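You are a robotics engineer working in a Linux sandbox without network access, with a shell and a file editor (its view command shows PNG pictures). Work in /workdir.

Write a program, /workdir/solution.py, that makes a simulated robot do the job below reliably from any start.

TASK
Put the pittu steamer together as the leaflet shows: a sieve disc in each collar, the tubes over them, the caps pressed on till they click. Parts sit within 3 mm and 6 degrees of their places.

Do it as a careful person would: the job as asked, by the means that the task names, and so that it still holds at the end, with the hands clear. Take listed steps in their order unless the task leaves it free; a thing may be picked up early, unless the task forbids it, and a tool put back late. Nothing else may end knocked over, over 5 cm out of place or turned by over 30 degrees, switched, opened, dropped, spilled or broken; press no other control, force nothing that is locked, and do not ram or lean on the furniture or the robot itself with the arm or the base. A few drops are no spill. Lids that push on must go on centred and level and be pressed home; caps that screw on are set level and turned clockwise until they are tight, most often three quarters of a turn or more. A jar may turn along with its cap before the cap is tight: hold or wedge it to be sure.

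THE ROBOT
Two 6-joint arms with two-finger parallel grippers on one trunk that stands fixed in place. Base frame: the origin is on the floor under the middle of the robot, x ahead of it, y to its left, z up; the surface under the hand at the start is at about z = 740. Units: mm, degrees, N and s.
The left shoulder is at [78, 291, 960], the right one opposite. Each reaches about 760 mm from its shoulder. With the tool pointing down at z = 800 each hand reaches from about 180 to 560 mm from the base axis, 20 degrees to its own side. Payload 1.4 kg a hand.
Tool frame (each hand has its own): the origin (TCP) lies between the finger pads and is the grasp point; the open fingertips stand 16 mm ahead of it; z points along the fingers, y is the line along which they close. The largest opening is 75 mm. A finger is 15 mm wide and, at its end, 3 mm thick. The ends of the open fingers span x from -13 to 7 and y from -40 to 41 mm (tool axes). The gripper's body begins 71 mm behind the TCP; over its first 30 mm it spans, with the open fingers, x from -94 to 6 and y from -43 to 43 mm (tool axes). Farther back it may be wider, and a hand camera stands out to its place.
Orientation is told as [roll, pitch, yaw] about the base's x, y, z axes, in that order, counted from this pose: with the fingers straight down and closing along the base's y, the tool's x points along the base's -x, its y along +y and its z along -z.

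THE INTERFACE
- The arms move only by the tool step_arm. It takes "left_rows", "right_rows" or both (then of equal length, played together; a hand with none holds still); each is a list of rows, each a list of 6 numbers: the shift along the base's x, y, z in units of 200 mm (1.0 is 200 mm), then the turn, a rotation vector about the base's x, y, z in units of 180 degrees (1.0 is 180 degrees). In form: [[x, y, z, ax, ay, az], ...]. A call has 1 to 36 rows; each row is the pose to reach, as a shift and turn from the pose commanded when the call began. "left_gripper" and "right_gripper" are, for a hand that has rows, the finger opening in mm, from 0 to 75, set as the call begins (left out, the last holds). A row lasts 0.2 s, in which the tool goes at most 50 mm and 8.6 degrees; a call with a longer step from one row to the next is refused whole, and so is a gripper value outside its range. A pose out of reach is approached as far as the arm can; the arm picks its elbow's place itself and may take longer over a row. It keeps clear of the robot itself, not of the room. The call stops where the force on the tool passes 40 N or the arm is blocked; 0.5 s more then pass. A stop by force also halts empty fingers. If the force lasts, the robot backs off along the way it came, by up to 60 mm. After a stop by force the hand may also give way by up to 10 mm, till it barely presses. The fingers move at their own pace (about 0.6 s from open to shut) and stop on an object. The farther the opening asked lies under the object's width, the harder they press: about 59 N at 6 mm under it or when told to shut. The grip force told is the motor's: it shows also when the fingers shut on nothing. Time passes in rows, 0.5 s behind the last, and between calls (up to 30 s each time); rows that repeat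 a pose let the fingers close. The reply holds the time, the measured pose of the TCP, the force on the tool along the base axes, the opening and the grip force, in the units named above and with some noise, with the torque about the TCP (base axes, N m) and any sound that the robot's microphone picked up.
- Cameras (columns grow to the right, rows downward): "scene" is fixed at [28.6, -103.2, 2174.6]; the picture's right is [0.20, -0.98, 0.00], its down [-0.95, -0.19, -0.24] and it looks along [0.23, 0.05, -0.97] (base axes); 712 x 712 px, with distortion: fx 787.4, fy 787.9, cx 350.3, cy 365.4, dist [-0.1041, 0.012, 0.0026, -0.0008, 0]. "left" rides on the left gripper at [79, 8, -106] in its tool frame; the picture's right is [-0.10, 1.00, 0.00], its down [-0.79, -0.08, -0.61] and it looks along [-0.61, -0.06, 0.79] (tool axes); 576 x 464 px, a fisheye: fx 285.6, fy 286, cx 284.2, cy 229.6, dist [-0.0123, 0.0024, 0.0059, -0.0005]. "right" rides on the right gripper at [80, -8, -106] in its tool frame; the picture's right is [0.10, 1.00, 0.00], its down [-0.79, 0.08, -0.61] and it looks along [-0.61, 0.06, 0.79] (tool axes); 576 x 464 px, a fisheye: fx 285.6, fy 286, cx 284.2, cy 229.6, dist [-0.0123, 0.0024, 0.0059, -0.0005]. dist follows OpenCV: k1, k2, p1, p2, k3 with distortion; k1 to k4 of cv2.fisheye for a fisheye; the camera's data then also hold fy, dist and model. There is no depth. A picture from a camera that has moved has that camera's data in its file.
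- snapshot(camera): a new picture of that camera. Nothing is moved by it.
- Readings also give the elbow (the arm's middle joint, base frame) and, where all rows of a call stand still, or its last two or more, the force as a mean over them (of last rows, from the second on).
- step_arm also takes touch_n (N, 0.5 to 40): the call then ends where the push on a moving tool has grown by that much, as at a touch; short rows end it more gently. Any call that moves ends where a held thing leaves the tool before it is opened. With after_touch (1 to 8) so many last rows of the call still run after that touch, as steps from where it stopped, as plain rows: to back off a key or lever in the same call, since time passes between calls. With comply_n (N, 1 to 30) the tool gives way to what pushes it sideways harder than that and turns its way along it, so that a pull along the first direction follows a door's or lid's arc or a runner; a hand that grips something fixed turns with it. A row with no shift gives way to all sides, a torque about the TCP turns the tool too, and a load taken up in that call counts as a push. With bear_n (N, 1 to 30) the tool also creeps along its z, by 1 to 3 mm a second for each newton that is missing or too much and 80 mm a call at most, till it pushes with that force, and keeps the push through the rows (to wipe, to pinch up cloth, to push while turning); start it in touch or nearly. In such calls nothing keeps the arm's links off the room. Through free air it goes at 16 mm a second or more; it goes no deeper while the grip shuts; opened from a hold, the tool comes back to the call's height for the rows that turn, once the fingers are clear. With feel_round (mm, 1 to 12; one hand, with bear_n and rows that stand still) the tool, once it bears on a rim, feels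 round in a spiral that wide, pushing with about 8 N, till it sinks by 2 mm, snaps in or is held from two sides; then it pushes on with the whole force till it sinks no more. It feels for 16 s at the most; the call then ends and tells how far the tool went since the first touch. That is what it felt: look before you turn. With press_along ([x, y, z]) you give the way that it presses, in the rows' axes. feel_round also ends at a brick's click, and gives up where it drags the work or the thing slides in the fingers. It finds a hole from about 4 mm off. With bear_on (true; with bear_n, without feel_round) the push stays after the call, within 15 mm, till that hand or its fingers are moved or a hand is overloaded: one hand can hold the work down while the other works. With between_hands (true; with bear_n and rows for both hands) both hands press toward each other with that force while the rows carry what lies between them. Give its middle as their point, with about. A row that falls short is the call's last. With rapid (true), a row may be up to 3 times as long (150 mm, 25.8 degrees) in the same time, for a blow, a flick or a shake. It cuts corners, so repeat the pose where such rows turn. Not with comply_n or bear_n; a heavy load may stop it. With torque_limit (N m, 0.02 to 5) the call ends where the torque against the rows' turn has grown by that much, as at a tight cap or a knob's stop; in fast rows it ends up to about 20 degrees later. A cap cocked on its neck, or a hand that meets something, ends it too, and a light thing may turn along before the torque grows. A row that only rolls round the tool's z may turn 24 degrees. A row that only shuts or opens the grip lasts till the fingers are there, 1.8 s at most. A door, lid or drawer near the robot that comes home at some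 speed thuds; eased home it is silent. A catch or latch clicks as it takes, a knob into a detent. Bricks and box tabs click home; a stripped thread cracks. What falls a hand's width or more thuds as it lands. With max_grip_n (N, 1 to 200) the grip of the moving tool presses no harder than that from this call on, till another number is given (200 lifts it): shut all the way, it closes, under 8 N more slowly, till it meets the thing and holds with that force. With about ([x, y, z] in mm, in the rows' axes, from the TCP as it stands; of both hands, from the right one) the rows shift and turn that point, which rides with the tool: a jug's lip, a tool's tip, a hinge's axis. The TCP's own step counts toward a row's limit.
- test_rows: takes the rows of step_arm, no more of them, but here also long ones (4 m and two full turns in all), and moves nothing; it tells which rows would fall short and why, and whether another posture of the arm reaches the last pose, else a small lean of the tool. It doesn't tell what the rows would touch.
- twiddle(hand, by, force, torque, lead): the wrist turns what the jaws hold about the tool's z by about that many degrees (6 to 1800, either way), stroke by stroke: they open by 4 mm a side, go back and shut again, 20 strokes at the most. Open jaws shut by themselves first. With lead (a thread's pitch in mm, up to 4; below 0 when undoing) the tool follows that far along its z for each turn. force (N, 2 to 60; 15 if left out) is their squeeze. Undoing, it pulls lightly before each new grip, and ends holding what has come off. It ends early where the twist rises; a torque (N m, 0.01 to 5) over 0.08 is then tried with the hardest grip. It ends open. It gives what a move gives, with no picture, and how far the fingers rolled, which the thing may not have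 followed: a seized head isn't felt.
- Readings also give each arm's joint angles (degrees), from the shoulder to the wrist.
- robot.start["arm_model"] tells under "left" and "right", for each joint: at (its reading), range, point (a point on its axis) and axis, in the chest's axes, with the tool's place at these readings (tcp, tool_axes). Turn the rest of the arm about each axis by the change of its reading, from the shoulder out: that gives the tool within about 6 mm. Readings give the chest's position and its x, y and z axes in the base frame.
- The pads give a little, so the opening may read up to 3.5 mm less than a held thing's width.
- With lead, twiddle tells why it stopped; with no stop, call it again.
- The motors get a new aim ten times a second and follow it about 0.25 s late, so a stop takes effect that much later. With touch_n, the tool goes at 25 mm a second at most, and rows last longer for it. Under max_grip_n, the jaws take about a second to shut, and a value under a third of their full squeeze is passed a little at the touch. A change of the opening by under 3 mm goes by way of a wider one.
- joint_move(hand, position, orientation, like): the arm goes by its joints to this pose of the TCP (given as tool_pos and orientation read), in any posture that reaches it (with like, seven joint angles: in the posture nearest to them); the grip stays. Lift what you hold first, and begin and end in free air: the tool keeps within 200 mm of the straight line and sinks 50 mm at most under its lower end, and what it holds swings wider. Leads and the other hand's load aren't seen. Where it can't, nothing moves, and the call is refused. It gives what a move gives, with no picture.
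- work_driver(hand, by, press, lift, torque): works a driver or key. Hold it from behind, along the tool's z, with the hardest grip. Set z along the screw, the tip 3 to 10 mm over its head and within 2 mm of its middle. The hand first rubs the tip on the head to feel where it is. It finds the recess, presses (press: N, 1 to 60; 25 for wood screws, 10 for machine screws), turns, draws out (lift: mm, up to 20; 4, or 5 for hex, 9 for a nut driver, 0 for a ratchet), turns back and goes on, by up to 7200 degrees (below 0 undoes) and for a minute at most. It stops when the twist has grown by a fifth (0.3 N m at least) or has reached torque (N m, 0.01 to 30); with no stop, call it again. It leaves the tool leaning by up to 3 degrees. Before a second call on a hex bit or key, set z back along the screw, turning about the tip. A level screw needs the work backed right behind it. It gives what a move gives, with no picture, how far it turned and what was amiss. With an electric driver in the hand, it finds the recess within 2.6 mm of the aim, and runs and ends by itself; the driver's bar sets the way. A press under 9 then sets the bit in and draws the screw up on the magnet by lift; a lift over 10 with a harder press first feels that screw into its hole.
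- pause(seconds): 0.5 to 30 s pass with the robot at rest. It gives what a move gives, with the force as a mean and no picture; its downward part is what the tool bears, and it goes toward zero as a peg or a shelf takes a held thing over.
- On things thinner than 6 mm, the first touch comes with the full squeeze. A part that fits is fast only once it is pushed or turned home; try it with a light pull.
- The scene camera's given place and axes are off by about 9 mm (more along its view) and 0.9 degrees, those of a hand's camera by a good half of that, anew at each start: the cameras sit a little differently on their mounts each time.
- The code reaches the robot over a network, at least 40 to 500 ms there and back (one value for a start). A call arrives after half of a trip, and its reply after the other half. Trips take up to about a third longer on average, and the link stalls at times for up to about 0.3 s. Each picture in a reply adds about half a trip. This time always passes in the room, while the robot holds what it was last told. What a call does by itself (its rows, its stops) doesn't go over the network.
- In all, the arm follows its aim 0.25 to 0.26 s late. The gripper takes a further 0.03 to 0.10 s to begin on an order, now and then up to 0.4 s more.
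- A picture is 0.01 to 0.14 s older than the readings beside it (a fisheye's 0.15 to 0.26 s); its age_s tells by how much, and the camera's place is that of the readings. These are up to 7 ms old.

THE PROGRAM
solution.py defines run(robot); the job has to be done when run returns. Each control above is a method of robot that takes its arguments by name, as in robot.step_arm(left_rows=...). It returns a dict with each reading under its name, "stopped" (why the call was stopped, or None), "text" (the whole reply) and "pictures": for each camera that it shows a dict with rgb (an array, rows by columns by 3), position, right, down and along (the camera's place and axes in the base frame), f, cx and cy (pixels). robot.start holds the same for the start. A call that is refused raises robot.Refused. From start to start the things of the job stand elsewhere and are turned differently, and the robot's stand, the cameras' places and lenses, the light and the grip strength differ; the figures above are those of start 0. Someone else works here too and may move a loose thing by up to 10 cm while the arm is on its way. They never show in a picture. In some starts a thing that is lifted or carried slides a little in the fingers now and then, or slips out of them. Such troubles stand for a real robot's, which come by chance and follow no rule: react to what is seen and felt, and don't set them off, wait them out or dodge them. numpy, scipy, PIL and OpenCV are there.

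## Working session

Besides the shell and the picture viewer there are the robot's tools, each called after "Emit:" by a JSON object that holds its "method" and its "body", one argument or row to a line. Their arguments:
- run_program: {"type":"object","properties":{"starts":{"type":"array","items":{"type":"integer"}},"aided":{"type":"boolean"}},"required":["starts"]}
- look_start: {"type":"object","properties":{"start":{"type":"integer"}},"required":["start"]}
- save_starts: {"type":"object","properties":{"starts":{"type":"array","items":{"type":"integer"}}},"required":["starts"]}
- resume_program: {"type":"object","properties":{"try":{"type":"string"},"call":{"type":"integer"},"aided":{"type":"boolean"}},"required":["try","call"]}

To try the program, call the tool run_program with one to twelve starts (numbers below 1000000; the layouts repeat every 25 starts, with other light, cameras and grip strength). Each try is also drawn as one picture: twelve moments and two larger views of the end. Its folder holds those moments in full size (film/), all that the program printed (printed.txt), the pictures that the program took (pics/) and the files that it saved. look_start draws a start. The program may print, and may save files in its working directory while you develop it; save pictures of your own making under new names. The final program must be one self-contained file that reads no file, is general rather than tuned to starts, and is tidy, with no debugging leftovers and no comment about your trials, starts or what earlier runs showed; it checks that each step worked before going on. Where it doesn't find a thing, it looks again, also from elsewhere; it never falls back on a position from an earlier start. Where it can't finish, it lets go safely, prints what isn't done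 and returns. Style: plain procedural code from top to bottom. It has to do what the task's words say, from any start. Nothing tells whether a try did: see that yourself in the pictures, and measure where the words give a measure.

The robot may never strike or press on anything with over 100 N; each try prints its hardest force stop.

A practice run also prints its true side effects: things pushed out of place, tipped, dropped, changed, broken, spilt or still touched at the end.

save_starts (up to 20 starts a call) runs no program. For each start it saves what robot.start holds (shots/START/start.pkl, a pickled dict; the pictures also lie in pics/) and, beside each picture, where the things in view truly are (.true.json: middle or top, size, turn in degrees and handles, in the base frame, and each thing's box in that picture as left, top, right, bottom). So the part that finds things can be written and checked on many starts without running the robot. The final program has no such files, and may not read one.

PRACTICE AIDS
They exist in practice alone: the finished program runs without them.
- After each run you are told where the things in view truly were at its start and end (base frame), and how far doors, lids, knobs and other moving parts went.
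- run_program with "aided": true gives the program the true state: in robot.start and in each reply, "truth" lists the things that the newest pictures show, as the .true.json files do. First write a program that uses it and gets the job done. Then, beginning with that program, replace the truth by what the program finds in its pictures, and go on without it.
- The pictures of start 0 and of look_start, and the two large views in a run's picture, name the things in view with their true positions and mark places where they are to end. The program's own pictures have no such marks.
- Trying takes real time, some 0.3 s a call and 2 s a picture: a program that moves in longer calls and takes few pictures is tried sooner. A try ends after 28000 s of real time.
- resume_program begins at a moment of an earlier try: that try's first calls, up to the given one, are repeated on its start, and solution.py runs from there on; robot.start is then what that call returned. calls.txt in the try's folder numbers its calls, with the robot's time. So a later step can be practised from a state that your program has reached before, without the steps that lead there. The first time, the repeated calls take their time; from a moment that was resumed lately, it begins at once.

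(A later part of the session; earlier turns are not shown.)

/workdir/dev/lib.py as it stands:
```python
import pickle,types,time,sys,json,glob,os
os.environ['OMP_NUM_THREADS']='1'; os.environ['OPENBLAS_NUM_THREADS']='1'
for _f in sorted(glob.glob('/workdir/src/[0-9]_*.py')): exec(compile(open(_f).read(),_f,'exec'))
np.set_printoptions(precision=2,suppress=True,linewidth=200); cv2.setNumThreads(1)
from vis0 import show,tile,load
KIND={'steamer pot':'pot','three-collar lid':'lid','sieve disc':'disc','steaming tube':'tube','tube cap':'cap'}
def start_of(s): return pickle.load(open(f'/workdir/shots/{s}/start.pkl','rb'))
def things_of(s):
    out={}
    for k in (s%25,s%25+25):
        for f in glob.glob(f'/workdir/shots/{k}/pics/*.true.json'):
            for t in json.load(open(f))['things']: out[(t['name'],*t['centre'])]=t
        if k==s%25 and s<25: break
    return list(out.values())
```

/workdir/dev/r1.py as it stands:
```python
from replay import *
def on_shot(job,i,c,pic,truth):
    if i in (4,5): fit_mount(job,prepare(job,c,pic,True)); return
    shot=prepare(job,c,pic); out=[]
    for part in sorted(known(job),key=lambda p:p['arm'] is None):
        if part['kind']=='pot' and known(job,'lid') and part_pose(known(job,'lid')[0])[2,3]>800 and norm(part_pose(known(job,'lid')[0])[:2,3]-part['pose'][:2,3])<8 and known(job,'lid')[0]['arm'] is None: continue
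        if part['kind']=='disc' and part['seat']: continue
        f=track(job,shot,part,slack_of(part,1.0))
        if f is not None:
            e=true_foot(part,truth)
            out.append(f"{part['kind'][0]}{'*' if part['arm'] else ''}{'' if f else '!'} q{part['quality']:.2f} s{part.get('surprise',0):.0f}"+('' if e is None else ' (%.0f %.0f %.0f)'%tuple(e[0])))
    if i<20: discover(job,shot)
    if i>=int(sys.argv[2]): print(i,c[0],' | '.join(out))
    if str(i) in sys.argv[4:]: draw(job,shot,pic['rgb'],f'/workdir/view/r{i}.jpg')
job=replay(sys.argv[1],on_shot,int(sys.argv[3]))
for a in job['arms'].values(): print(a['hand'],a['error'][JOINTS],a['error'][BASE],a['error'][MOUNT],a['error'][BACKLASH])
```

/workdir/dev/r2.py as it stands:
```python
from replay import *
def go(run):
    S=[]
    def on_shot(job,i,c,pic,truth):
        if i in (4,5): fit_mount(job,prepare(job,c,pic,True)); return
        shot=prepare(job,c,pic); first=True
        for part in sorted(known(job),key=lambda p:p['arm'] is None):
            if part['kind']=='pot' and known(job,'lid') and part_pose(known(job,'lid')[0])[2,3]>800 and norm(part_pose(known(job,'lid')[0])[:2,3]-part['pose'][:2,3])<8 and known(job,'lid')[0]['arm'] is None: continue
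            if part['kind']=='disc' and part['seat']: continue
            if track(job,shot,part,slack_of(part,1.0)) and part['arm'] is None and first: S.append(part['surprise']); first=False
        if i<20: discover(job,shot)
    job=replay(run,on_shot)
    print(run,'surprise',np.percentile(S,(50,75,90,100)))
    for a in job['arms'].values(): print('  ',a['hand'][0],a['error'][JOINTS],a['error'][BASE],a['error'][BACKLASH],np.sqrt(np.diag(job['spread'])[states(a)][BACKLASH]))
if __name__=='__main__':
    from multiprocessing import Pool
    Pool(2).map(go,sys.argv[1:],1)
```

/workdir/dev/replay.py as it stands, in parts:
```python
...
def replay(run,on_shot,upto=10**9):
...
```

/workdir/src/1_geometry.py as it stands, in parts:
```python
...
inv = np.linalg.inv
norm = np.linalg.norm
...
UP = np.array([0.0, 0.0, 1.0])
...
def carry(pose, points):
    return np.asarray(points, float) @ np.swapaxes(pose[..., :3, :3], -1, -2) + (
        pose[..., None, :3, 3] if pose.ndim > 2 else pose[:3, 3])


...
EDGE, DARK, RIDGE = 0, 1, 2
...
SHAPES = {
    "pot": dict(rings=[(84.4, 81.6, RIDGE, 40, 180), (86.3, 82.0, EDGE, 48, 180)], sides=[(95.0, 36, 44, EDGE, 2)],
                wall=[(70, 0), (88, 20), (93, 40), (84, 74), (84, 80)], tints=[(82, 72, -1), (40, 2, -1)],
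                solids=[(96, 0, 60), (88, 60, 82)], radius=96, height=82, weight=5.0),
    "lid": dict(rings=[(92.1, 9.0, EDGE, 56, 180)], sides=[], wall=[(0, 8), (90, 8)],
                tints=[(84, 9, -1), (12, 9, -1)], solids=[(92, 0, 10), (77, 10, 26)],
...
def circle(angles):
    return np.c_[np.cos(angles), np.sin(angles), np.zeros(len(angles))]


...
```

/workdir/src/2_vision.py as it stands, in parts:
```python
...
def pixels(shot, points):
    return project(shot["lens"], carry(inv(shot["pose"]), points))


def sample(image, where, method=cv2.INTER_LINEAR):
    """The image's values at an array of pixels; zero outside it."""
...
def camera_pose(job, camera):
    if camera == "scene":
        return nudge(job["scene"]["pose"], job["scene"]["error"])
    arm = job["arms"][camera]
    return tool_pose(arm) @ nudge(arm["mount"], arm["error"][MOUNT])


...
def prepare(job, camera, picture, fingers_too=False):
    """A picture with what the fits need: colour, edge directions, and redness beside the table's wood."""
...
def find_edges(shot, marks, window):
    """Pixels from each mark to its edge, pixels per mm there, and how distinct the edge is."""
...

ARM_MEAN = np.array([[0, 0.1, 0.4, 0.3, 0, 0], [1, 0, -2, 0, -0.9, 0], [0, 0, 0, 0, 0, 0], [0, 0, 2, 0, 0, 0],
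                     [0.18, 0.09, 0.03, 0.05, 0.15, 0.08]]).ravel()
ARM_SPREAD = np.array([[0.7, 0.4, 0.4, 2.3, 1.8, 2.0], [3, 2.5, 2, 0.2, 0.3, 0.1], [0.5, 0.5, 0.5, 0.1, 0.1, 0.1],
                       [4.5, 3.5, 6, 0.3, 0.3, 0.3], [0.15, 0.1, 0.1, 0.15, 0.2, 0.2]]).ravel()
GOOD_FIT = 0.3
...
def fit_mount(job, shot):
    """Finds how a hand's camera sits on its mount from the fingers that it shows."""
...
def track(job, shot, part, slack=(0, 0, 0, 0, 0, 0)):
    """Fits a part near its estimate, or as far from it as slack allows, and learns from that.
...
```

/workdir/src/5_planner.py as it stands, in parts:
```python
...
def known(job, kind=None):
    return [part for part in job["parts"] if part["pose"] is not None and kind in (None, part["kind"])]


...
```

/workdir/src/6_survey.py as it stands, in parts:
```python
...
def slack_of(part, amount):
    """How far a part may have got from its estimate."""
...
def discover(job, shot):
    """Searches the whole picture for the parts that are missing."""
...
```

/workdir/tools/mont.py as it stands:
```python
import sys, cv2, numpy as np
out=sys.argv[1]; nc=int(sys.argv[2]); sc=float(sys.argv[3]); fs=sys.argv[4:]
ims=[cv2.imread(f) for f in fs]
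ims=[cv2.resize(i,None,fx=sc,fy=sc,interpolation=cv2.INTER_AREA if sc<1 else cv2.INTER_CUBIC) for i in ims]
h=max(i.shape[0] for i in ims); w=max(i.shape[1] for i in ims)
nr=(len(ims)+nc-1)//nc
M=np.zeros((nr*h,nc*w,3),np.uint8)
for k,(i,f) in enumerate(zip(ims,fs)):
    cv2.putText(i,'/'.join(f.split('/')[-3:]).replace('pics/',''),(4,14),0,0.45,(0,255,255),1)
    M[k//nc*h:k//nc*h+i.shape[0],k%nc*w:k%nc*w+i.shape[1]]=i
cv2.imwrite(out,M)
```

```bash
cd /workdir/dev && sed -i 's/if i in (4,5):/if i<7 and c!="scene":/' r2.py r1.py && python r2.py 010_start13 010_start17 010_start12; cat > t15.py <<'E'
from lib import *
ims=[]
for s in range(25):
    im=np.full((230,400,3),255,np.uint8); P=lambda x,y:(int(200-y/3.4),int(250-x/3.4+20))
    for y in (300,-300):
        for r in (500,600): cv2.circle(im,P(60,y),int(r/3.4),(220,220,220),1)
    for t in things_of(s):
        k=KIND.get(t['name']); c=t['centre']
        if k: cv2.circle(im,P(*c[:2]),int(SHAPES[k]['radius']/3.4),dict(pot=(0,0,0),lid=(150,150,150),disc=(255,0,0),tube=(0,80,200),cap=(0,160,0))[k],-1 if k not in('pot',) else 2)
        else:
            b=cv2.boxPoints(((c[0],c[1]),(t['size'][0],t['size'][1]),t['yaw'])); cv2.polylines(im,[np.array([P(*p) for p in b])],True,(200,0,200),1)
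        if k=='pot': cv2.putText(im,f"{s}: {c[0]:.0f},{c[1]:.0f}",(3,222),0,.45,(0,0,0))
    cv2.rectangle(im,(0,0),(399,229),(0,0,0),1); ims.append(im)
ims+= [ims[0]*0]*3
cv2.imwrite('/workdir/view/a.png',np.vstack([np.hstack(ims[i:i+4]) for i in range(0,28,4)]))
E
python t15.py
```

```text
010_start17 surprise [ 2.88  5.08  7.81 22.8 ]
   l [ 0.33  0.88  0.35 -0.2   1.47 -2.03] [-1.22 -2.02  1.21  0.14 -1.14 -0.01] [ 0.07  0.01 -0.02 -0.03  0.06 -0.  ] [0.01 0.01 0.02 0.02 0.02 0.03]
   r [0.13 0.22 0.23 0.79 0.48 3.08] [ 2.92  0.34 -0.84 -0.02 -0.84  0.  ] [ 0.03  0.08  0.04  0.05  0.07 -0.01] [0.06 0.1  0.05 0.15 0.08 0.08]
```

View /workdir/view/a.png

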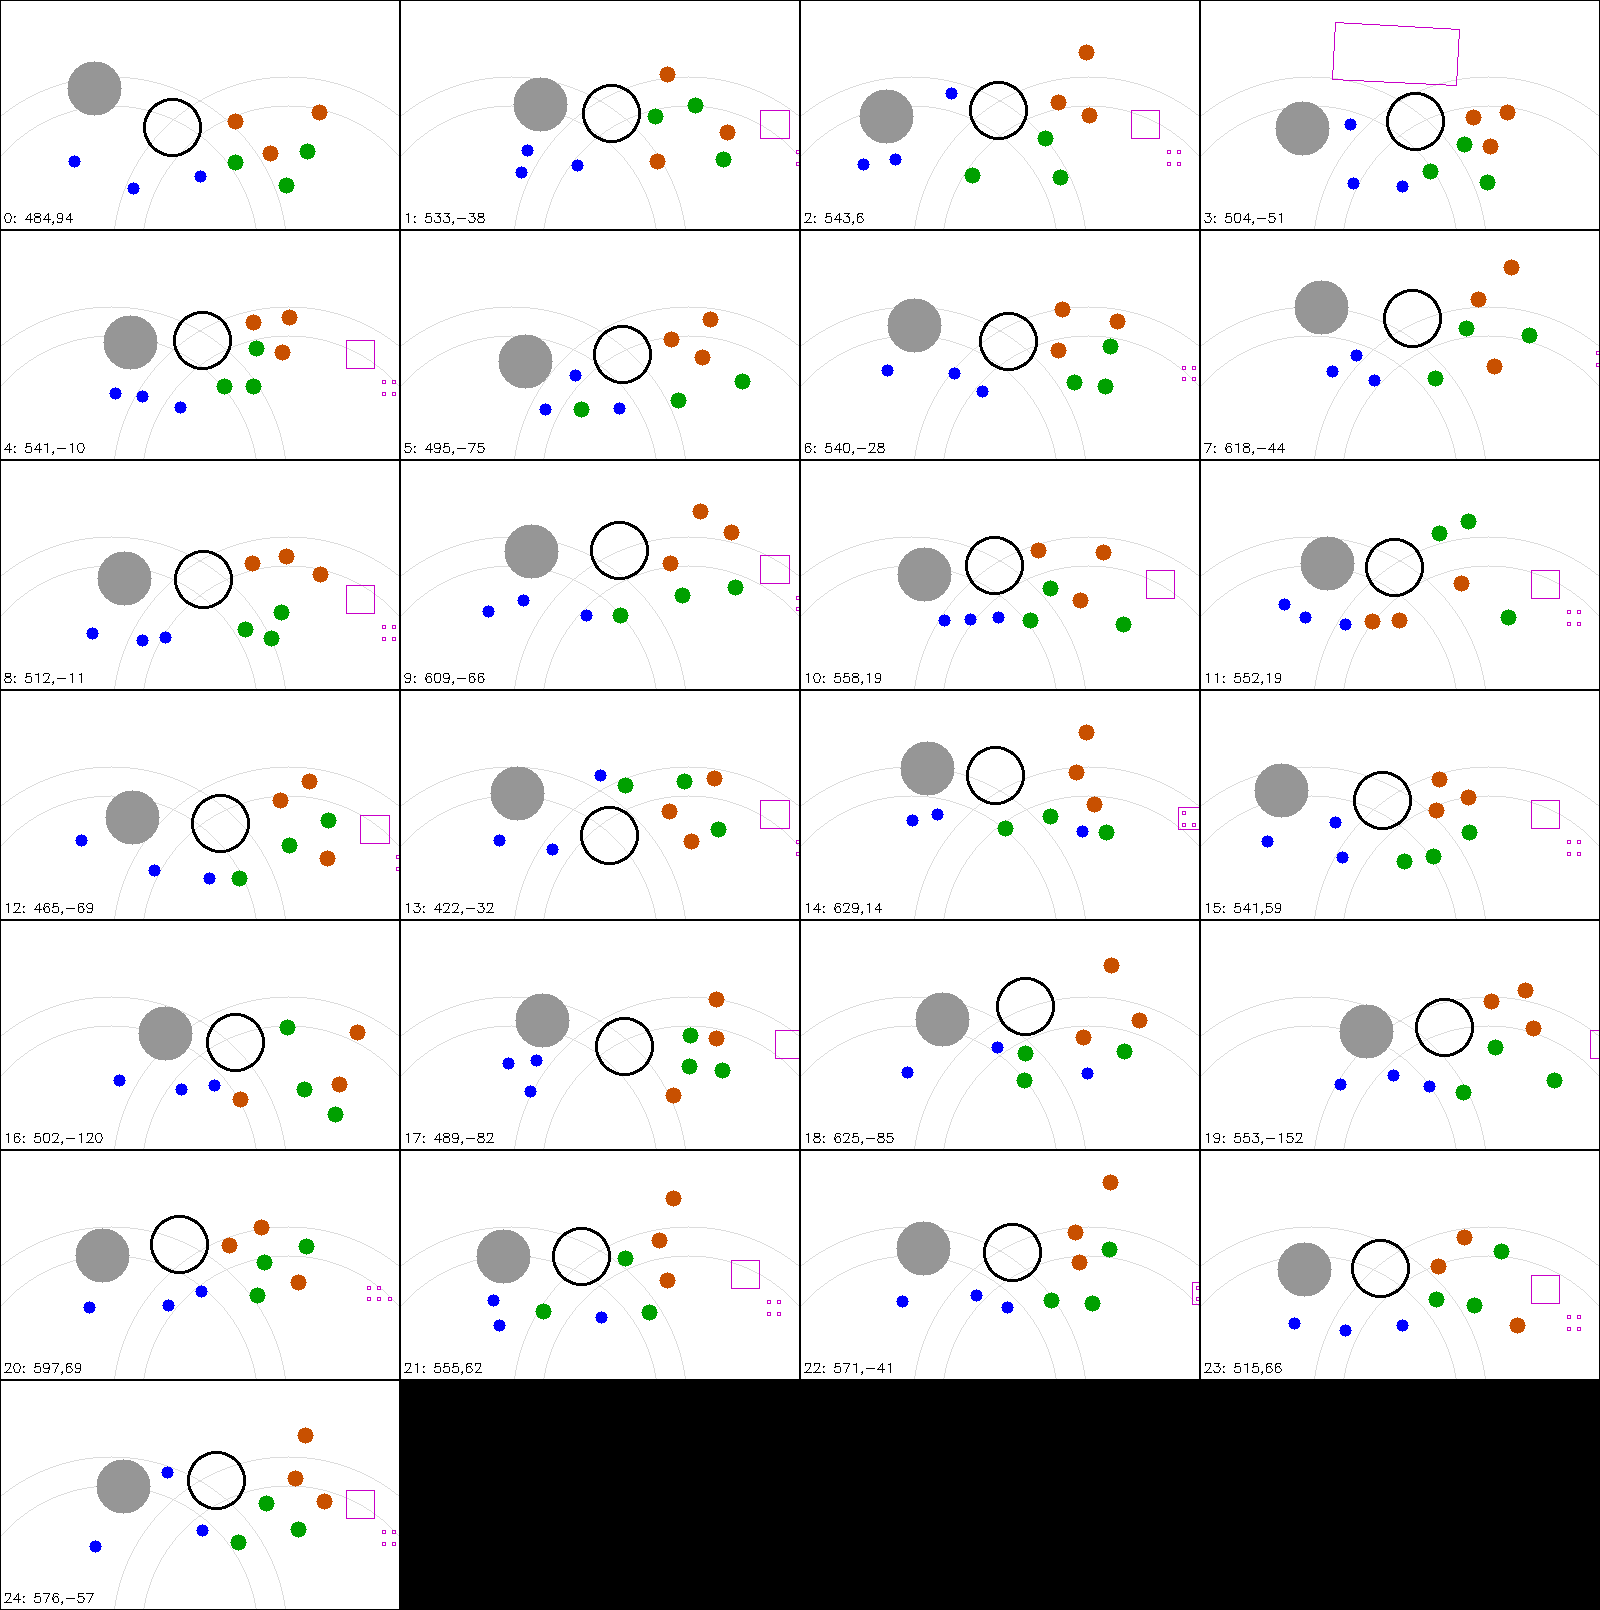

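```bash
cd /workdir && python tools/mont.py view/a.jpg 3 0.8 runs/012_start13/map.png runs/012_start17/map.png runs/012_start5/map.png; awk '/^\[(3[0-9]|[4-6][0-9]) /' runs/012_start5/dev.txt | grep "look\|tapped\|lined" | cut -c1-130 | head -50
```

```text
[32 86]   look lid [494.62 -80.94 857.65] tilt 0.4 True 0.77 7.0 | true ([495.0, -79.0], [854.0, 882.0], 0)
[32 86]   look pot [494.97 -77.09 740.  ] tilt 0.0 True 0.82 0.9 | true ([495.0, -75.0], [740.0, 822.0], 0)
[34 90]   look lid [493.86 -77.49 828.39] tilt 0.3 True 0.79 2.2 | true ([496.0, -74.0], [825.0, 855.0], 1)
[34 90]   look pot [494.97 -77.09 740.  ] tilt 0.0 None 0.82 0.9 | true ([495.0, -75.0], [740.0, 822.0], 0)
[38 98]   lined True [0. 0.] [ 1.25 -1.18 15.01]
[39 100]   tapped [ 0.21 -0.18  9.  ] [-0.3  0.3 -2. ]
[40 100]   look lid [495.14 -77.23 823.04] tilt 0.3 True 0.78 8.5 | true ([498.0, -73.0], [819.0, 850.0], 1)
[40 100]   look pot [494.97 -77.09 740.  ] tilt 0.0 None 0.82 0.9 | true ([495.0, -75.0], [740.0, 822.0], 0)
[40 100]   tapped [ 0.17 -0.14  9.04] [-0.3  0.3 -2. ]
[42 103]   look lid [495.99 -78.56 829.4 ] tilt 0.6 True 0.77 3.9 | true ([498.0, -74.0], [826.0, 856.0], 1)
[42 103]   look pot [494.97 -77.09 740.  ] tilt 0.0 None 0.82 0.9 | true ([495.0, -76.0], [740.0, 822.0], 0)
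[42 103]   lined True [0. 0.] [ 1.02 -1.48 15.39]
[43 106]   tapped [-0.23  0.07  8.89] [-4.3  3.3 -2.3]
[44 106]   look lid [494.85 -77.13 822.89] tilt 0.3 True 0.78 6.7 | true ([497.0, -73.0], [819.0, 850.0], 1)
[44 106]   look pot [494.97 -77.09 740.  ] tilt 0.0 None 0.82 0.9 | true ([495.0, -76.0], [740.0, 822.0], 0)
[44 106]   tapped [-0.12 -0.04  8.89] [-4.3  3.3 -2.3]
[46 109]   look lid [495.29 -77.9  827.76] tilt 0.5 True 0.78 5.1 | true ([498.0, -73.0], [824.0, 854.0], 1)
[46 109]   look pot [494.97 -77.09 740.  ] tilt 0.0 None 0.82 0.9 | true ([495.0, -76.0], [740.0, 822.0], 0)
[52 120]   lined True [1.1 0. ] [ 2.42 -1.13 15.97]
[53 123]   tapped [1.09 0.26 9.  ] [-5.7  5.2 -3.1]
[54 123]   look lid [496.01 -76.79 823.02] tilt 0.6 True 0.78 7.1 | true ([498.0, -72.0], [818.0, 850.0], 1)
[54 123]   look pot [494.97 -77.09 740.  ] tilt 0.0 None 0.82 0.9 | true ([495.0, -76.0], [740.0, 822.0], 0)
[54 123]   tapped [1.05 0.3  9.02] [-5.7  5.2 -3.1]
[56 125]   look lid [496.29 -77.09 823.26] tilt 0.7 True 0.77 2.7 | true ([498.0, -72.0], [819.0, 850.0], 1)
[56 125]   look pot [494.97 -77.09 740.  ] tilt 0.0 None 0.82 0.9 | true ([495.0, -76.0], [740.0, 822.0], 0)
[58 130]   lined True [-0.89  0.65] [ 0.41 -0.72 14.77]
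[59 132]   tapped [-0.85  0.82  7.87] [-7.7  7.6 -3.8]
[60 132]   look lid [494.05 -76.04 821.89] tilt 1.2 True 0.77 34.9 | true ([495.0, -73.0], [816.0, 850.0], 2)
[60 132]   look pot [494.97 -77.09 740.  ] tilt 0.0 None 0.82 0.9 | true ([495.0, -75.0], [740.0, 822.0], 0)
[60 132]   tapped [-0.92  1.04  7.89] [-7.7  7.6 -3.8]
[62 135]   look lid [495.07 -76.24 823.76] tilt 1.1 True 0.78 0.7 | true ([495.0, -73.0], [817.0, 851.0], 2)
[62 135]   look pot [494.97 -77.09 740.  ] tilt 0.0 None 0.82 0.9 | true ([495.0, -75.0], [740.0, 822.0], 0)
[64 139]   lined True [ 0.34 -1.05] [ 0.79 -2.09 12.39]
[65 142]   tapped [-0.17 -0.96  3.91] [ 0.  -1.  -3.3]
[66 142]   look lid [494.69 -77.93 817.91] tilt 0.1 True 0.77 5.8 | true ([495.0, -74.0], [813.0, 843.0], 1)
[66 142]   look pot [494.97 -77.09 740.  ] tilt 0.0 None 0.82 0.9 | true ([495.0, -75.0], [740.0, 822.0], 0)
[66 142]   tapped [-0.28 -0.84  3.9 ] [ 0.  -1.  -3.3]
```

View /workdir/view/a.jpg

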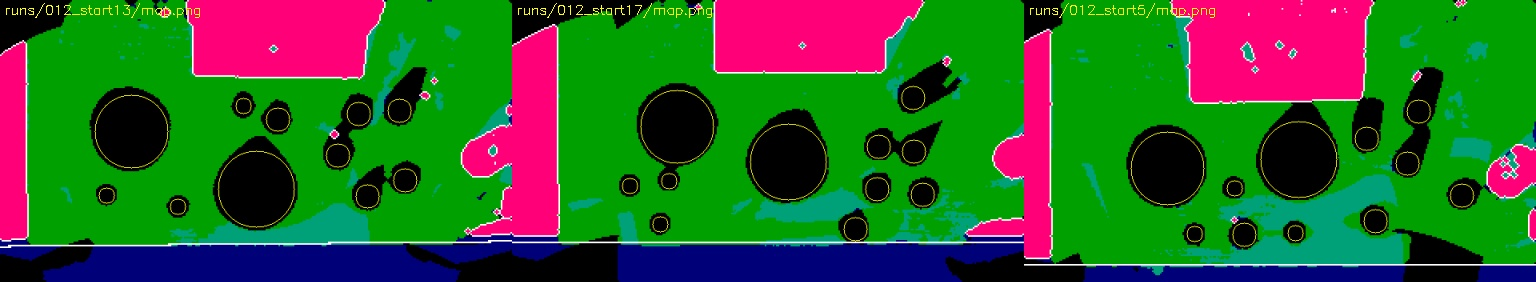

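```bash
cd /workdir && python - <<'E'
p='src/2_vision.py'; s=open(p).read()
s=s.replace('''ARM_MEAN = np.array([[0, 0.1, 0.4, 0.3, 0, 0], [1, 0, -2, 0, -0.9, 0], [0, 0, 0, 0, 0, 0], [0, 0, 2, 0, 0, 0],
                     [0.18, 0.09, 0.03, 0.05, 0.15, 0.08]]).ravel()''','''ARM_MEAN = np.array([[0, 0.9, 0.1, 0.4, 0, 0], [1, 0, 0, 0, -1.15, 0], [0, 0, 0, 0, 0, 0], [0, 0, 2, 0, 0, 0],
                     [0.05, 0.02, 0.01, 0.02, 0.03, 0.02]]).ravel()''')
s=s.replace('''[0.15, 0.1, 0.1, 0.15, 0.2, 0.2]]).ravel()''','''[0.06, 0.05, 0.05, 0.06, 0.08, 0.08]]).ravel()''')
s=s.replace("[[0.7, 0.4, 0.4, 2.3","[[0.7, 0.5, 0.4, 2.3")
open(p,'w').write(s)
E
cd dev && cat > r3.py <<'E'
from replay import *
R={}
def on_shot(job,i,c,pic,truth):
    if i<7 and c!='scene': fit_mount(job,prepare(job,c,pic,True)); return
    shot=prepare(job,c,pic)
    for part in sorted(known(job),key=lambda p:p['arm'] is None):
        if part['kind']=='pot' and i>45: continue
        if part['kind']=='disc' and part['seat']: continue
        if track(job,shot,part,slack_of(part,1.0)) and part['kind']=='tube' and c!='scene' and part['arm'] is None:
            shot['pose']=camera_pose(job,c); pose=part['pose']; eye=carry(inv(pose),shot['pose'][:3,3]); sp=norm(eye[:2])
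            if sp>260: continue
            out=[]
            for r,z in ((27.5,90),(29.7,30.1),(25.3,125),(27.4,2.5)):
                o=circle(np.arctan2(eye[1],eye[0])+np.linspace(-.7,.7,9)); pts=o*r+UP*z
                n=np.cross(np.cross(UP,o),eye-pts); n/=norm(n,axis=1)[:,None]; n*=np.sign(n[:,2:])
                m=np.c_[carry(pose,pts),n@pose[:3,:3].T,[(RIDGE if z<5 else EDGE,0)]*9]
                if sample(shot['mask'],pixels(shot,m[:,:3])).min()<.9: out.append('   -   '); continue
                f,sc,d=find_edges(shot,m,5); out.append('%5.1f/%.1f'%(np.median(f/sc),d.mean()))
            print(i,'span %.0f eye z %.0f elev90 %.0f'%(sp,eye[2],np.degrees(np.arctan2(eye[2]-90,sp-28))),*out)
    if i<20: discover(job,shot)
replay(sys.argv[1],on_shot)
E
python r3.py 012_start17 | sort -k8 -n | awk 'NR%2'
```

```text
263 span 248 eye z -6 elev90 -24    -       -       -       -   
238 span 259 eye z 34 elev90 -14    -      0.5/0.9    -      0.8/0.6
268 span 246 eye z 36 elev90 -14    -      1.4/0.9    -      3.1/0.4
227 span 186 eye z 137 elev90 17  -0.3/0.5  -0.3/0.7    -      0.8/0.1
217 span 193 eye z 147 elev90 19   0.1/0.3   0.2/0.7  -0.2/0.8  -0.9/0.1
211 span 193 eye z 151 elev90 20   0.3/0.3   0.3/0.6   0.3/0.9   0.3/0.2
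202 span 195 eye z 158 elev90 22   0.4/0.5   0.4/0.6   0.0/0.9  -2.8/0.3
90 span 243 eye z 182 elev90 23   0.7/0.9   0.8/0.8   0.2/0.9   0.1/0.9
84 span 242 eye z 199 elev90 27   0.8/0.9   1.9/0.8   0.3/0.9   0.2/0.9
200 span 193 eye z 179 elev90 28  -0.7/0.3  -1.1/0.4   0.1/0.9  -0.0/0.1
82 span 240 eye z 218 elev90 31   1.0/0.9   1.6/0.7   0.5/1.0   0.3/0.8
97 span 242 eye z 222 elev90 32   1.0/0.9   1.8/0.8   0.3/1.0   0.1/0.8
217 span 108 eye z 147 elev90 35  -0.8/0.9    -     -0.1/1.0    -   
219 span 108 eye z 149 elev90 36  -0.4/0.9    -      0.2/1.0    -   
189 span 140 eye z 173 elev90 37  -0.7/0.9   0.5/1.0   0.3/1.0    -   
222 span 102 eye z 146 elev90 37  -0.5/0.8    -      0.0/0.9    -   
313 span 201 eye z 226 elev90 38    -      0.4/0.6    -     -4.2/0.0
305 span 201 eye z 227 elev90 39    -      0.4/0.6    -     -4.7/0.0
202 span 109 eye z 158 elev90 40  -0.6/0.9    -      0.1/1.0    -   
301 span 205 eye z 245 elev90 41   0.3/0.5   0.3/0.5    -     -4.5/0.0
301 span 200 eye z 246 elev90 42  -0.6/0.5   0.9/0.6    -     -4.9/0.0
256 span 136 eye z 190 elev90 43  -0.5/0.8  -0.1/1.0  -0.8/0.8  -1.8/0.2
248 span 136 eye z 194 elev90 44  -0.6/0.8   0.3/1.0   1.7/0.8  -1.8/0.2
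284 span 136 eye z 193 elev90 44   0.6/0.8   0.2/0.9  -0.9/0.5  -3.7/0.3
299 span 202 eye z 261 elev90 45   0.3/0.6   0.2/0.6    -     -3.9/0.0
240 span 160 eye z 228 elev90 46  -1.1/0.9   0.0/0.1   0.0/0.9   0.3/0.0
316 span 200 eye z 265 elev90 46   0.2/0.9   0.8/0.6    -     -4.6/0.1
153 span 122 eye z 196 elev90 48  -0.9/0.7   0.4/1.0   0.1/1.0    -   
272 span 137 eye z 213 elev90 48  -0.1/0.8   0.6/0.8  -0.2/0.8  -0.3/0.3
240 span 138 eye z 228 elev90 52  -1.0/0.8   0.0/1.0  -0.1/0.8  -2.3/0.2
270 span 137 eye z 228 elev90 52  -1.0/0.8   0.3/1.0  -0.1/0.7  -2.0/0.3
287 span 136 eye z 232 elev90 53   1.0/0.8   0.3/1.0  -1.8/0.9  -1.9/0.3
313 span 116 eye z 226 elev90 57  -0.9/0.8   0.4/0.9  -0.8/0.8  -3.8/0.1
299 span 117 eye z 262 elev90 62  -1.0/0.9   0.4/1.0  -0.1/0.8   4.1/0.4
17 span 91 eye z 313 elev90 74  -1.2/0.9    -      0.0/0.9    -   
```

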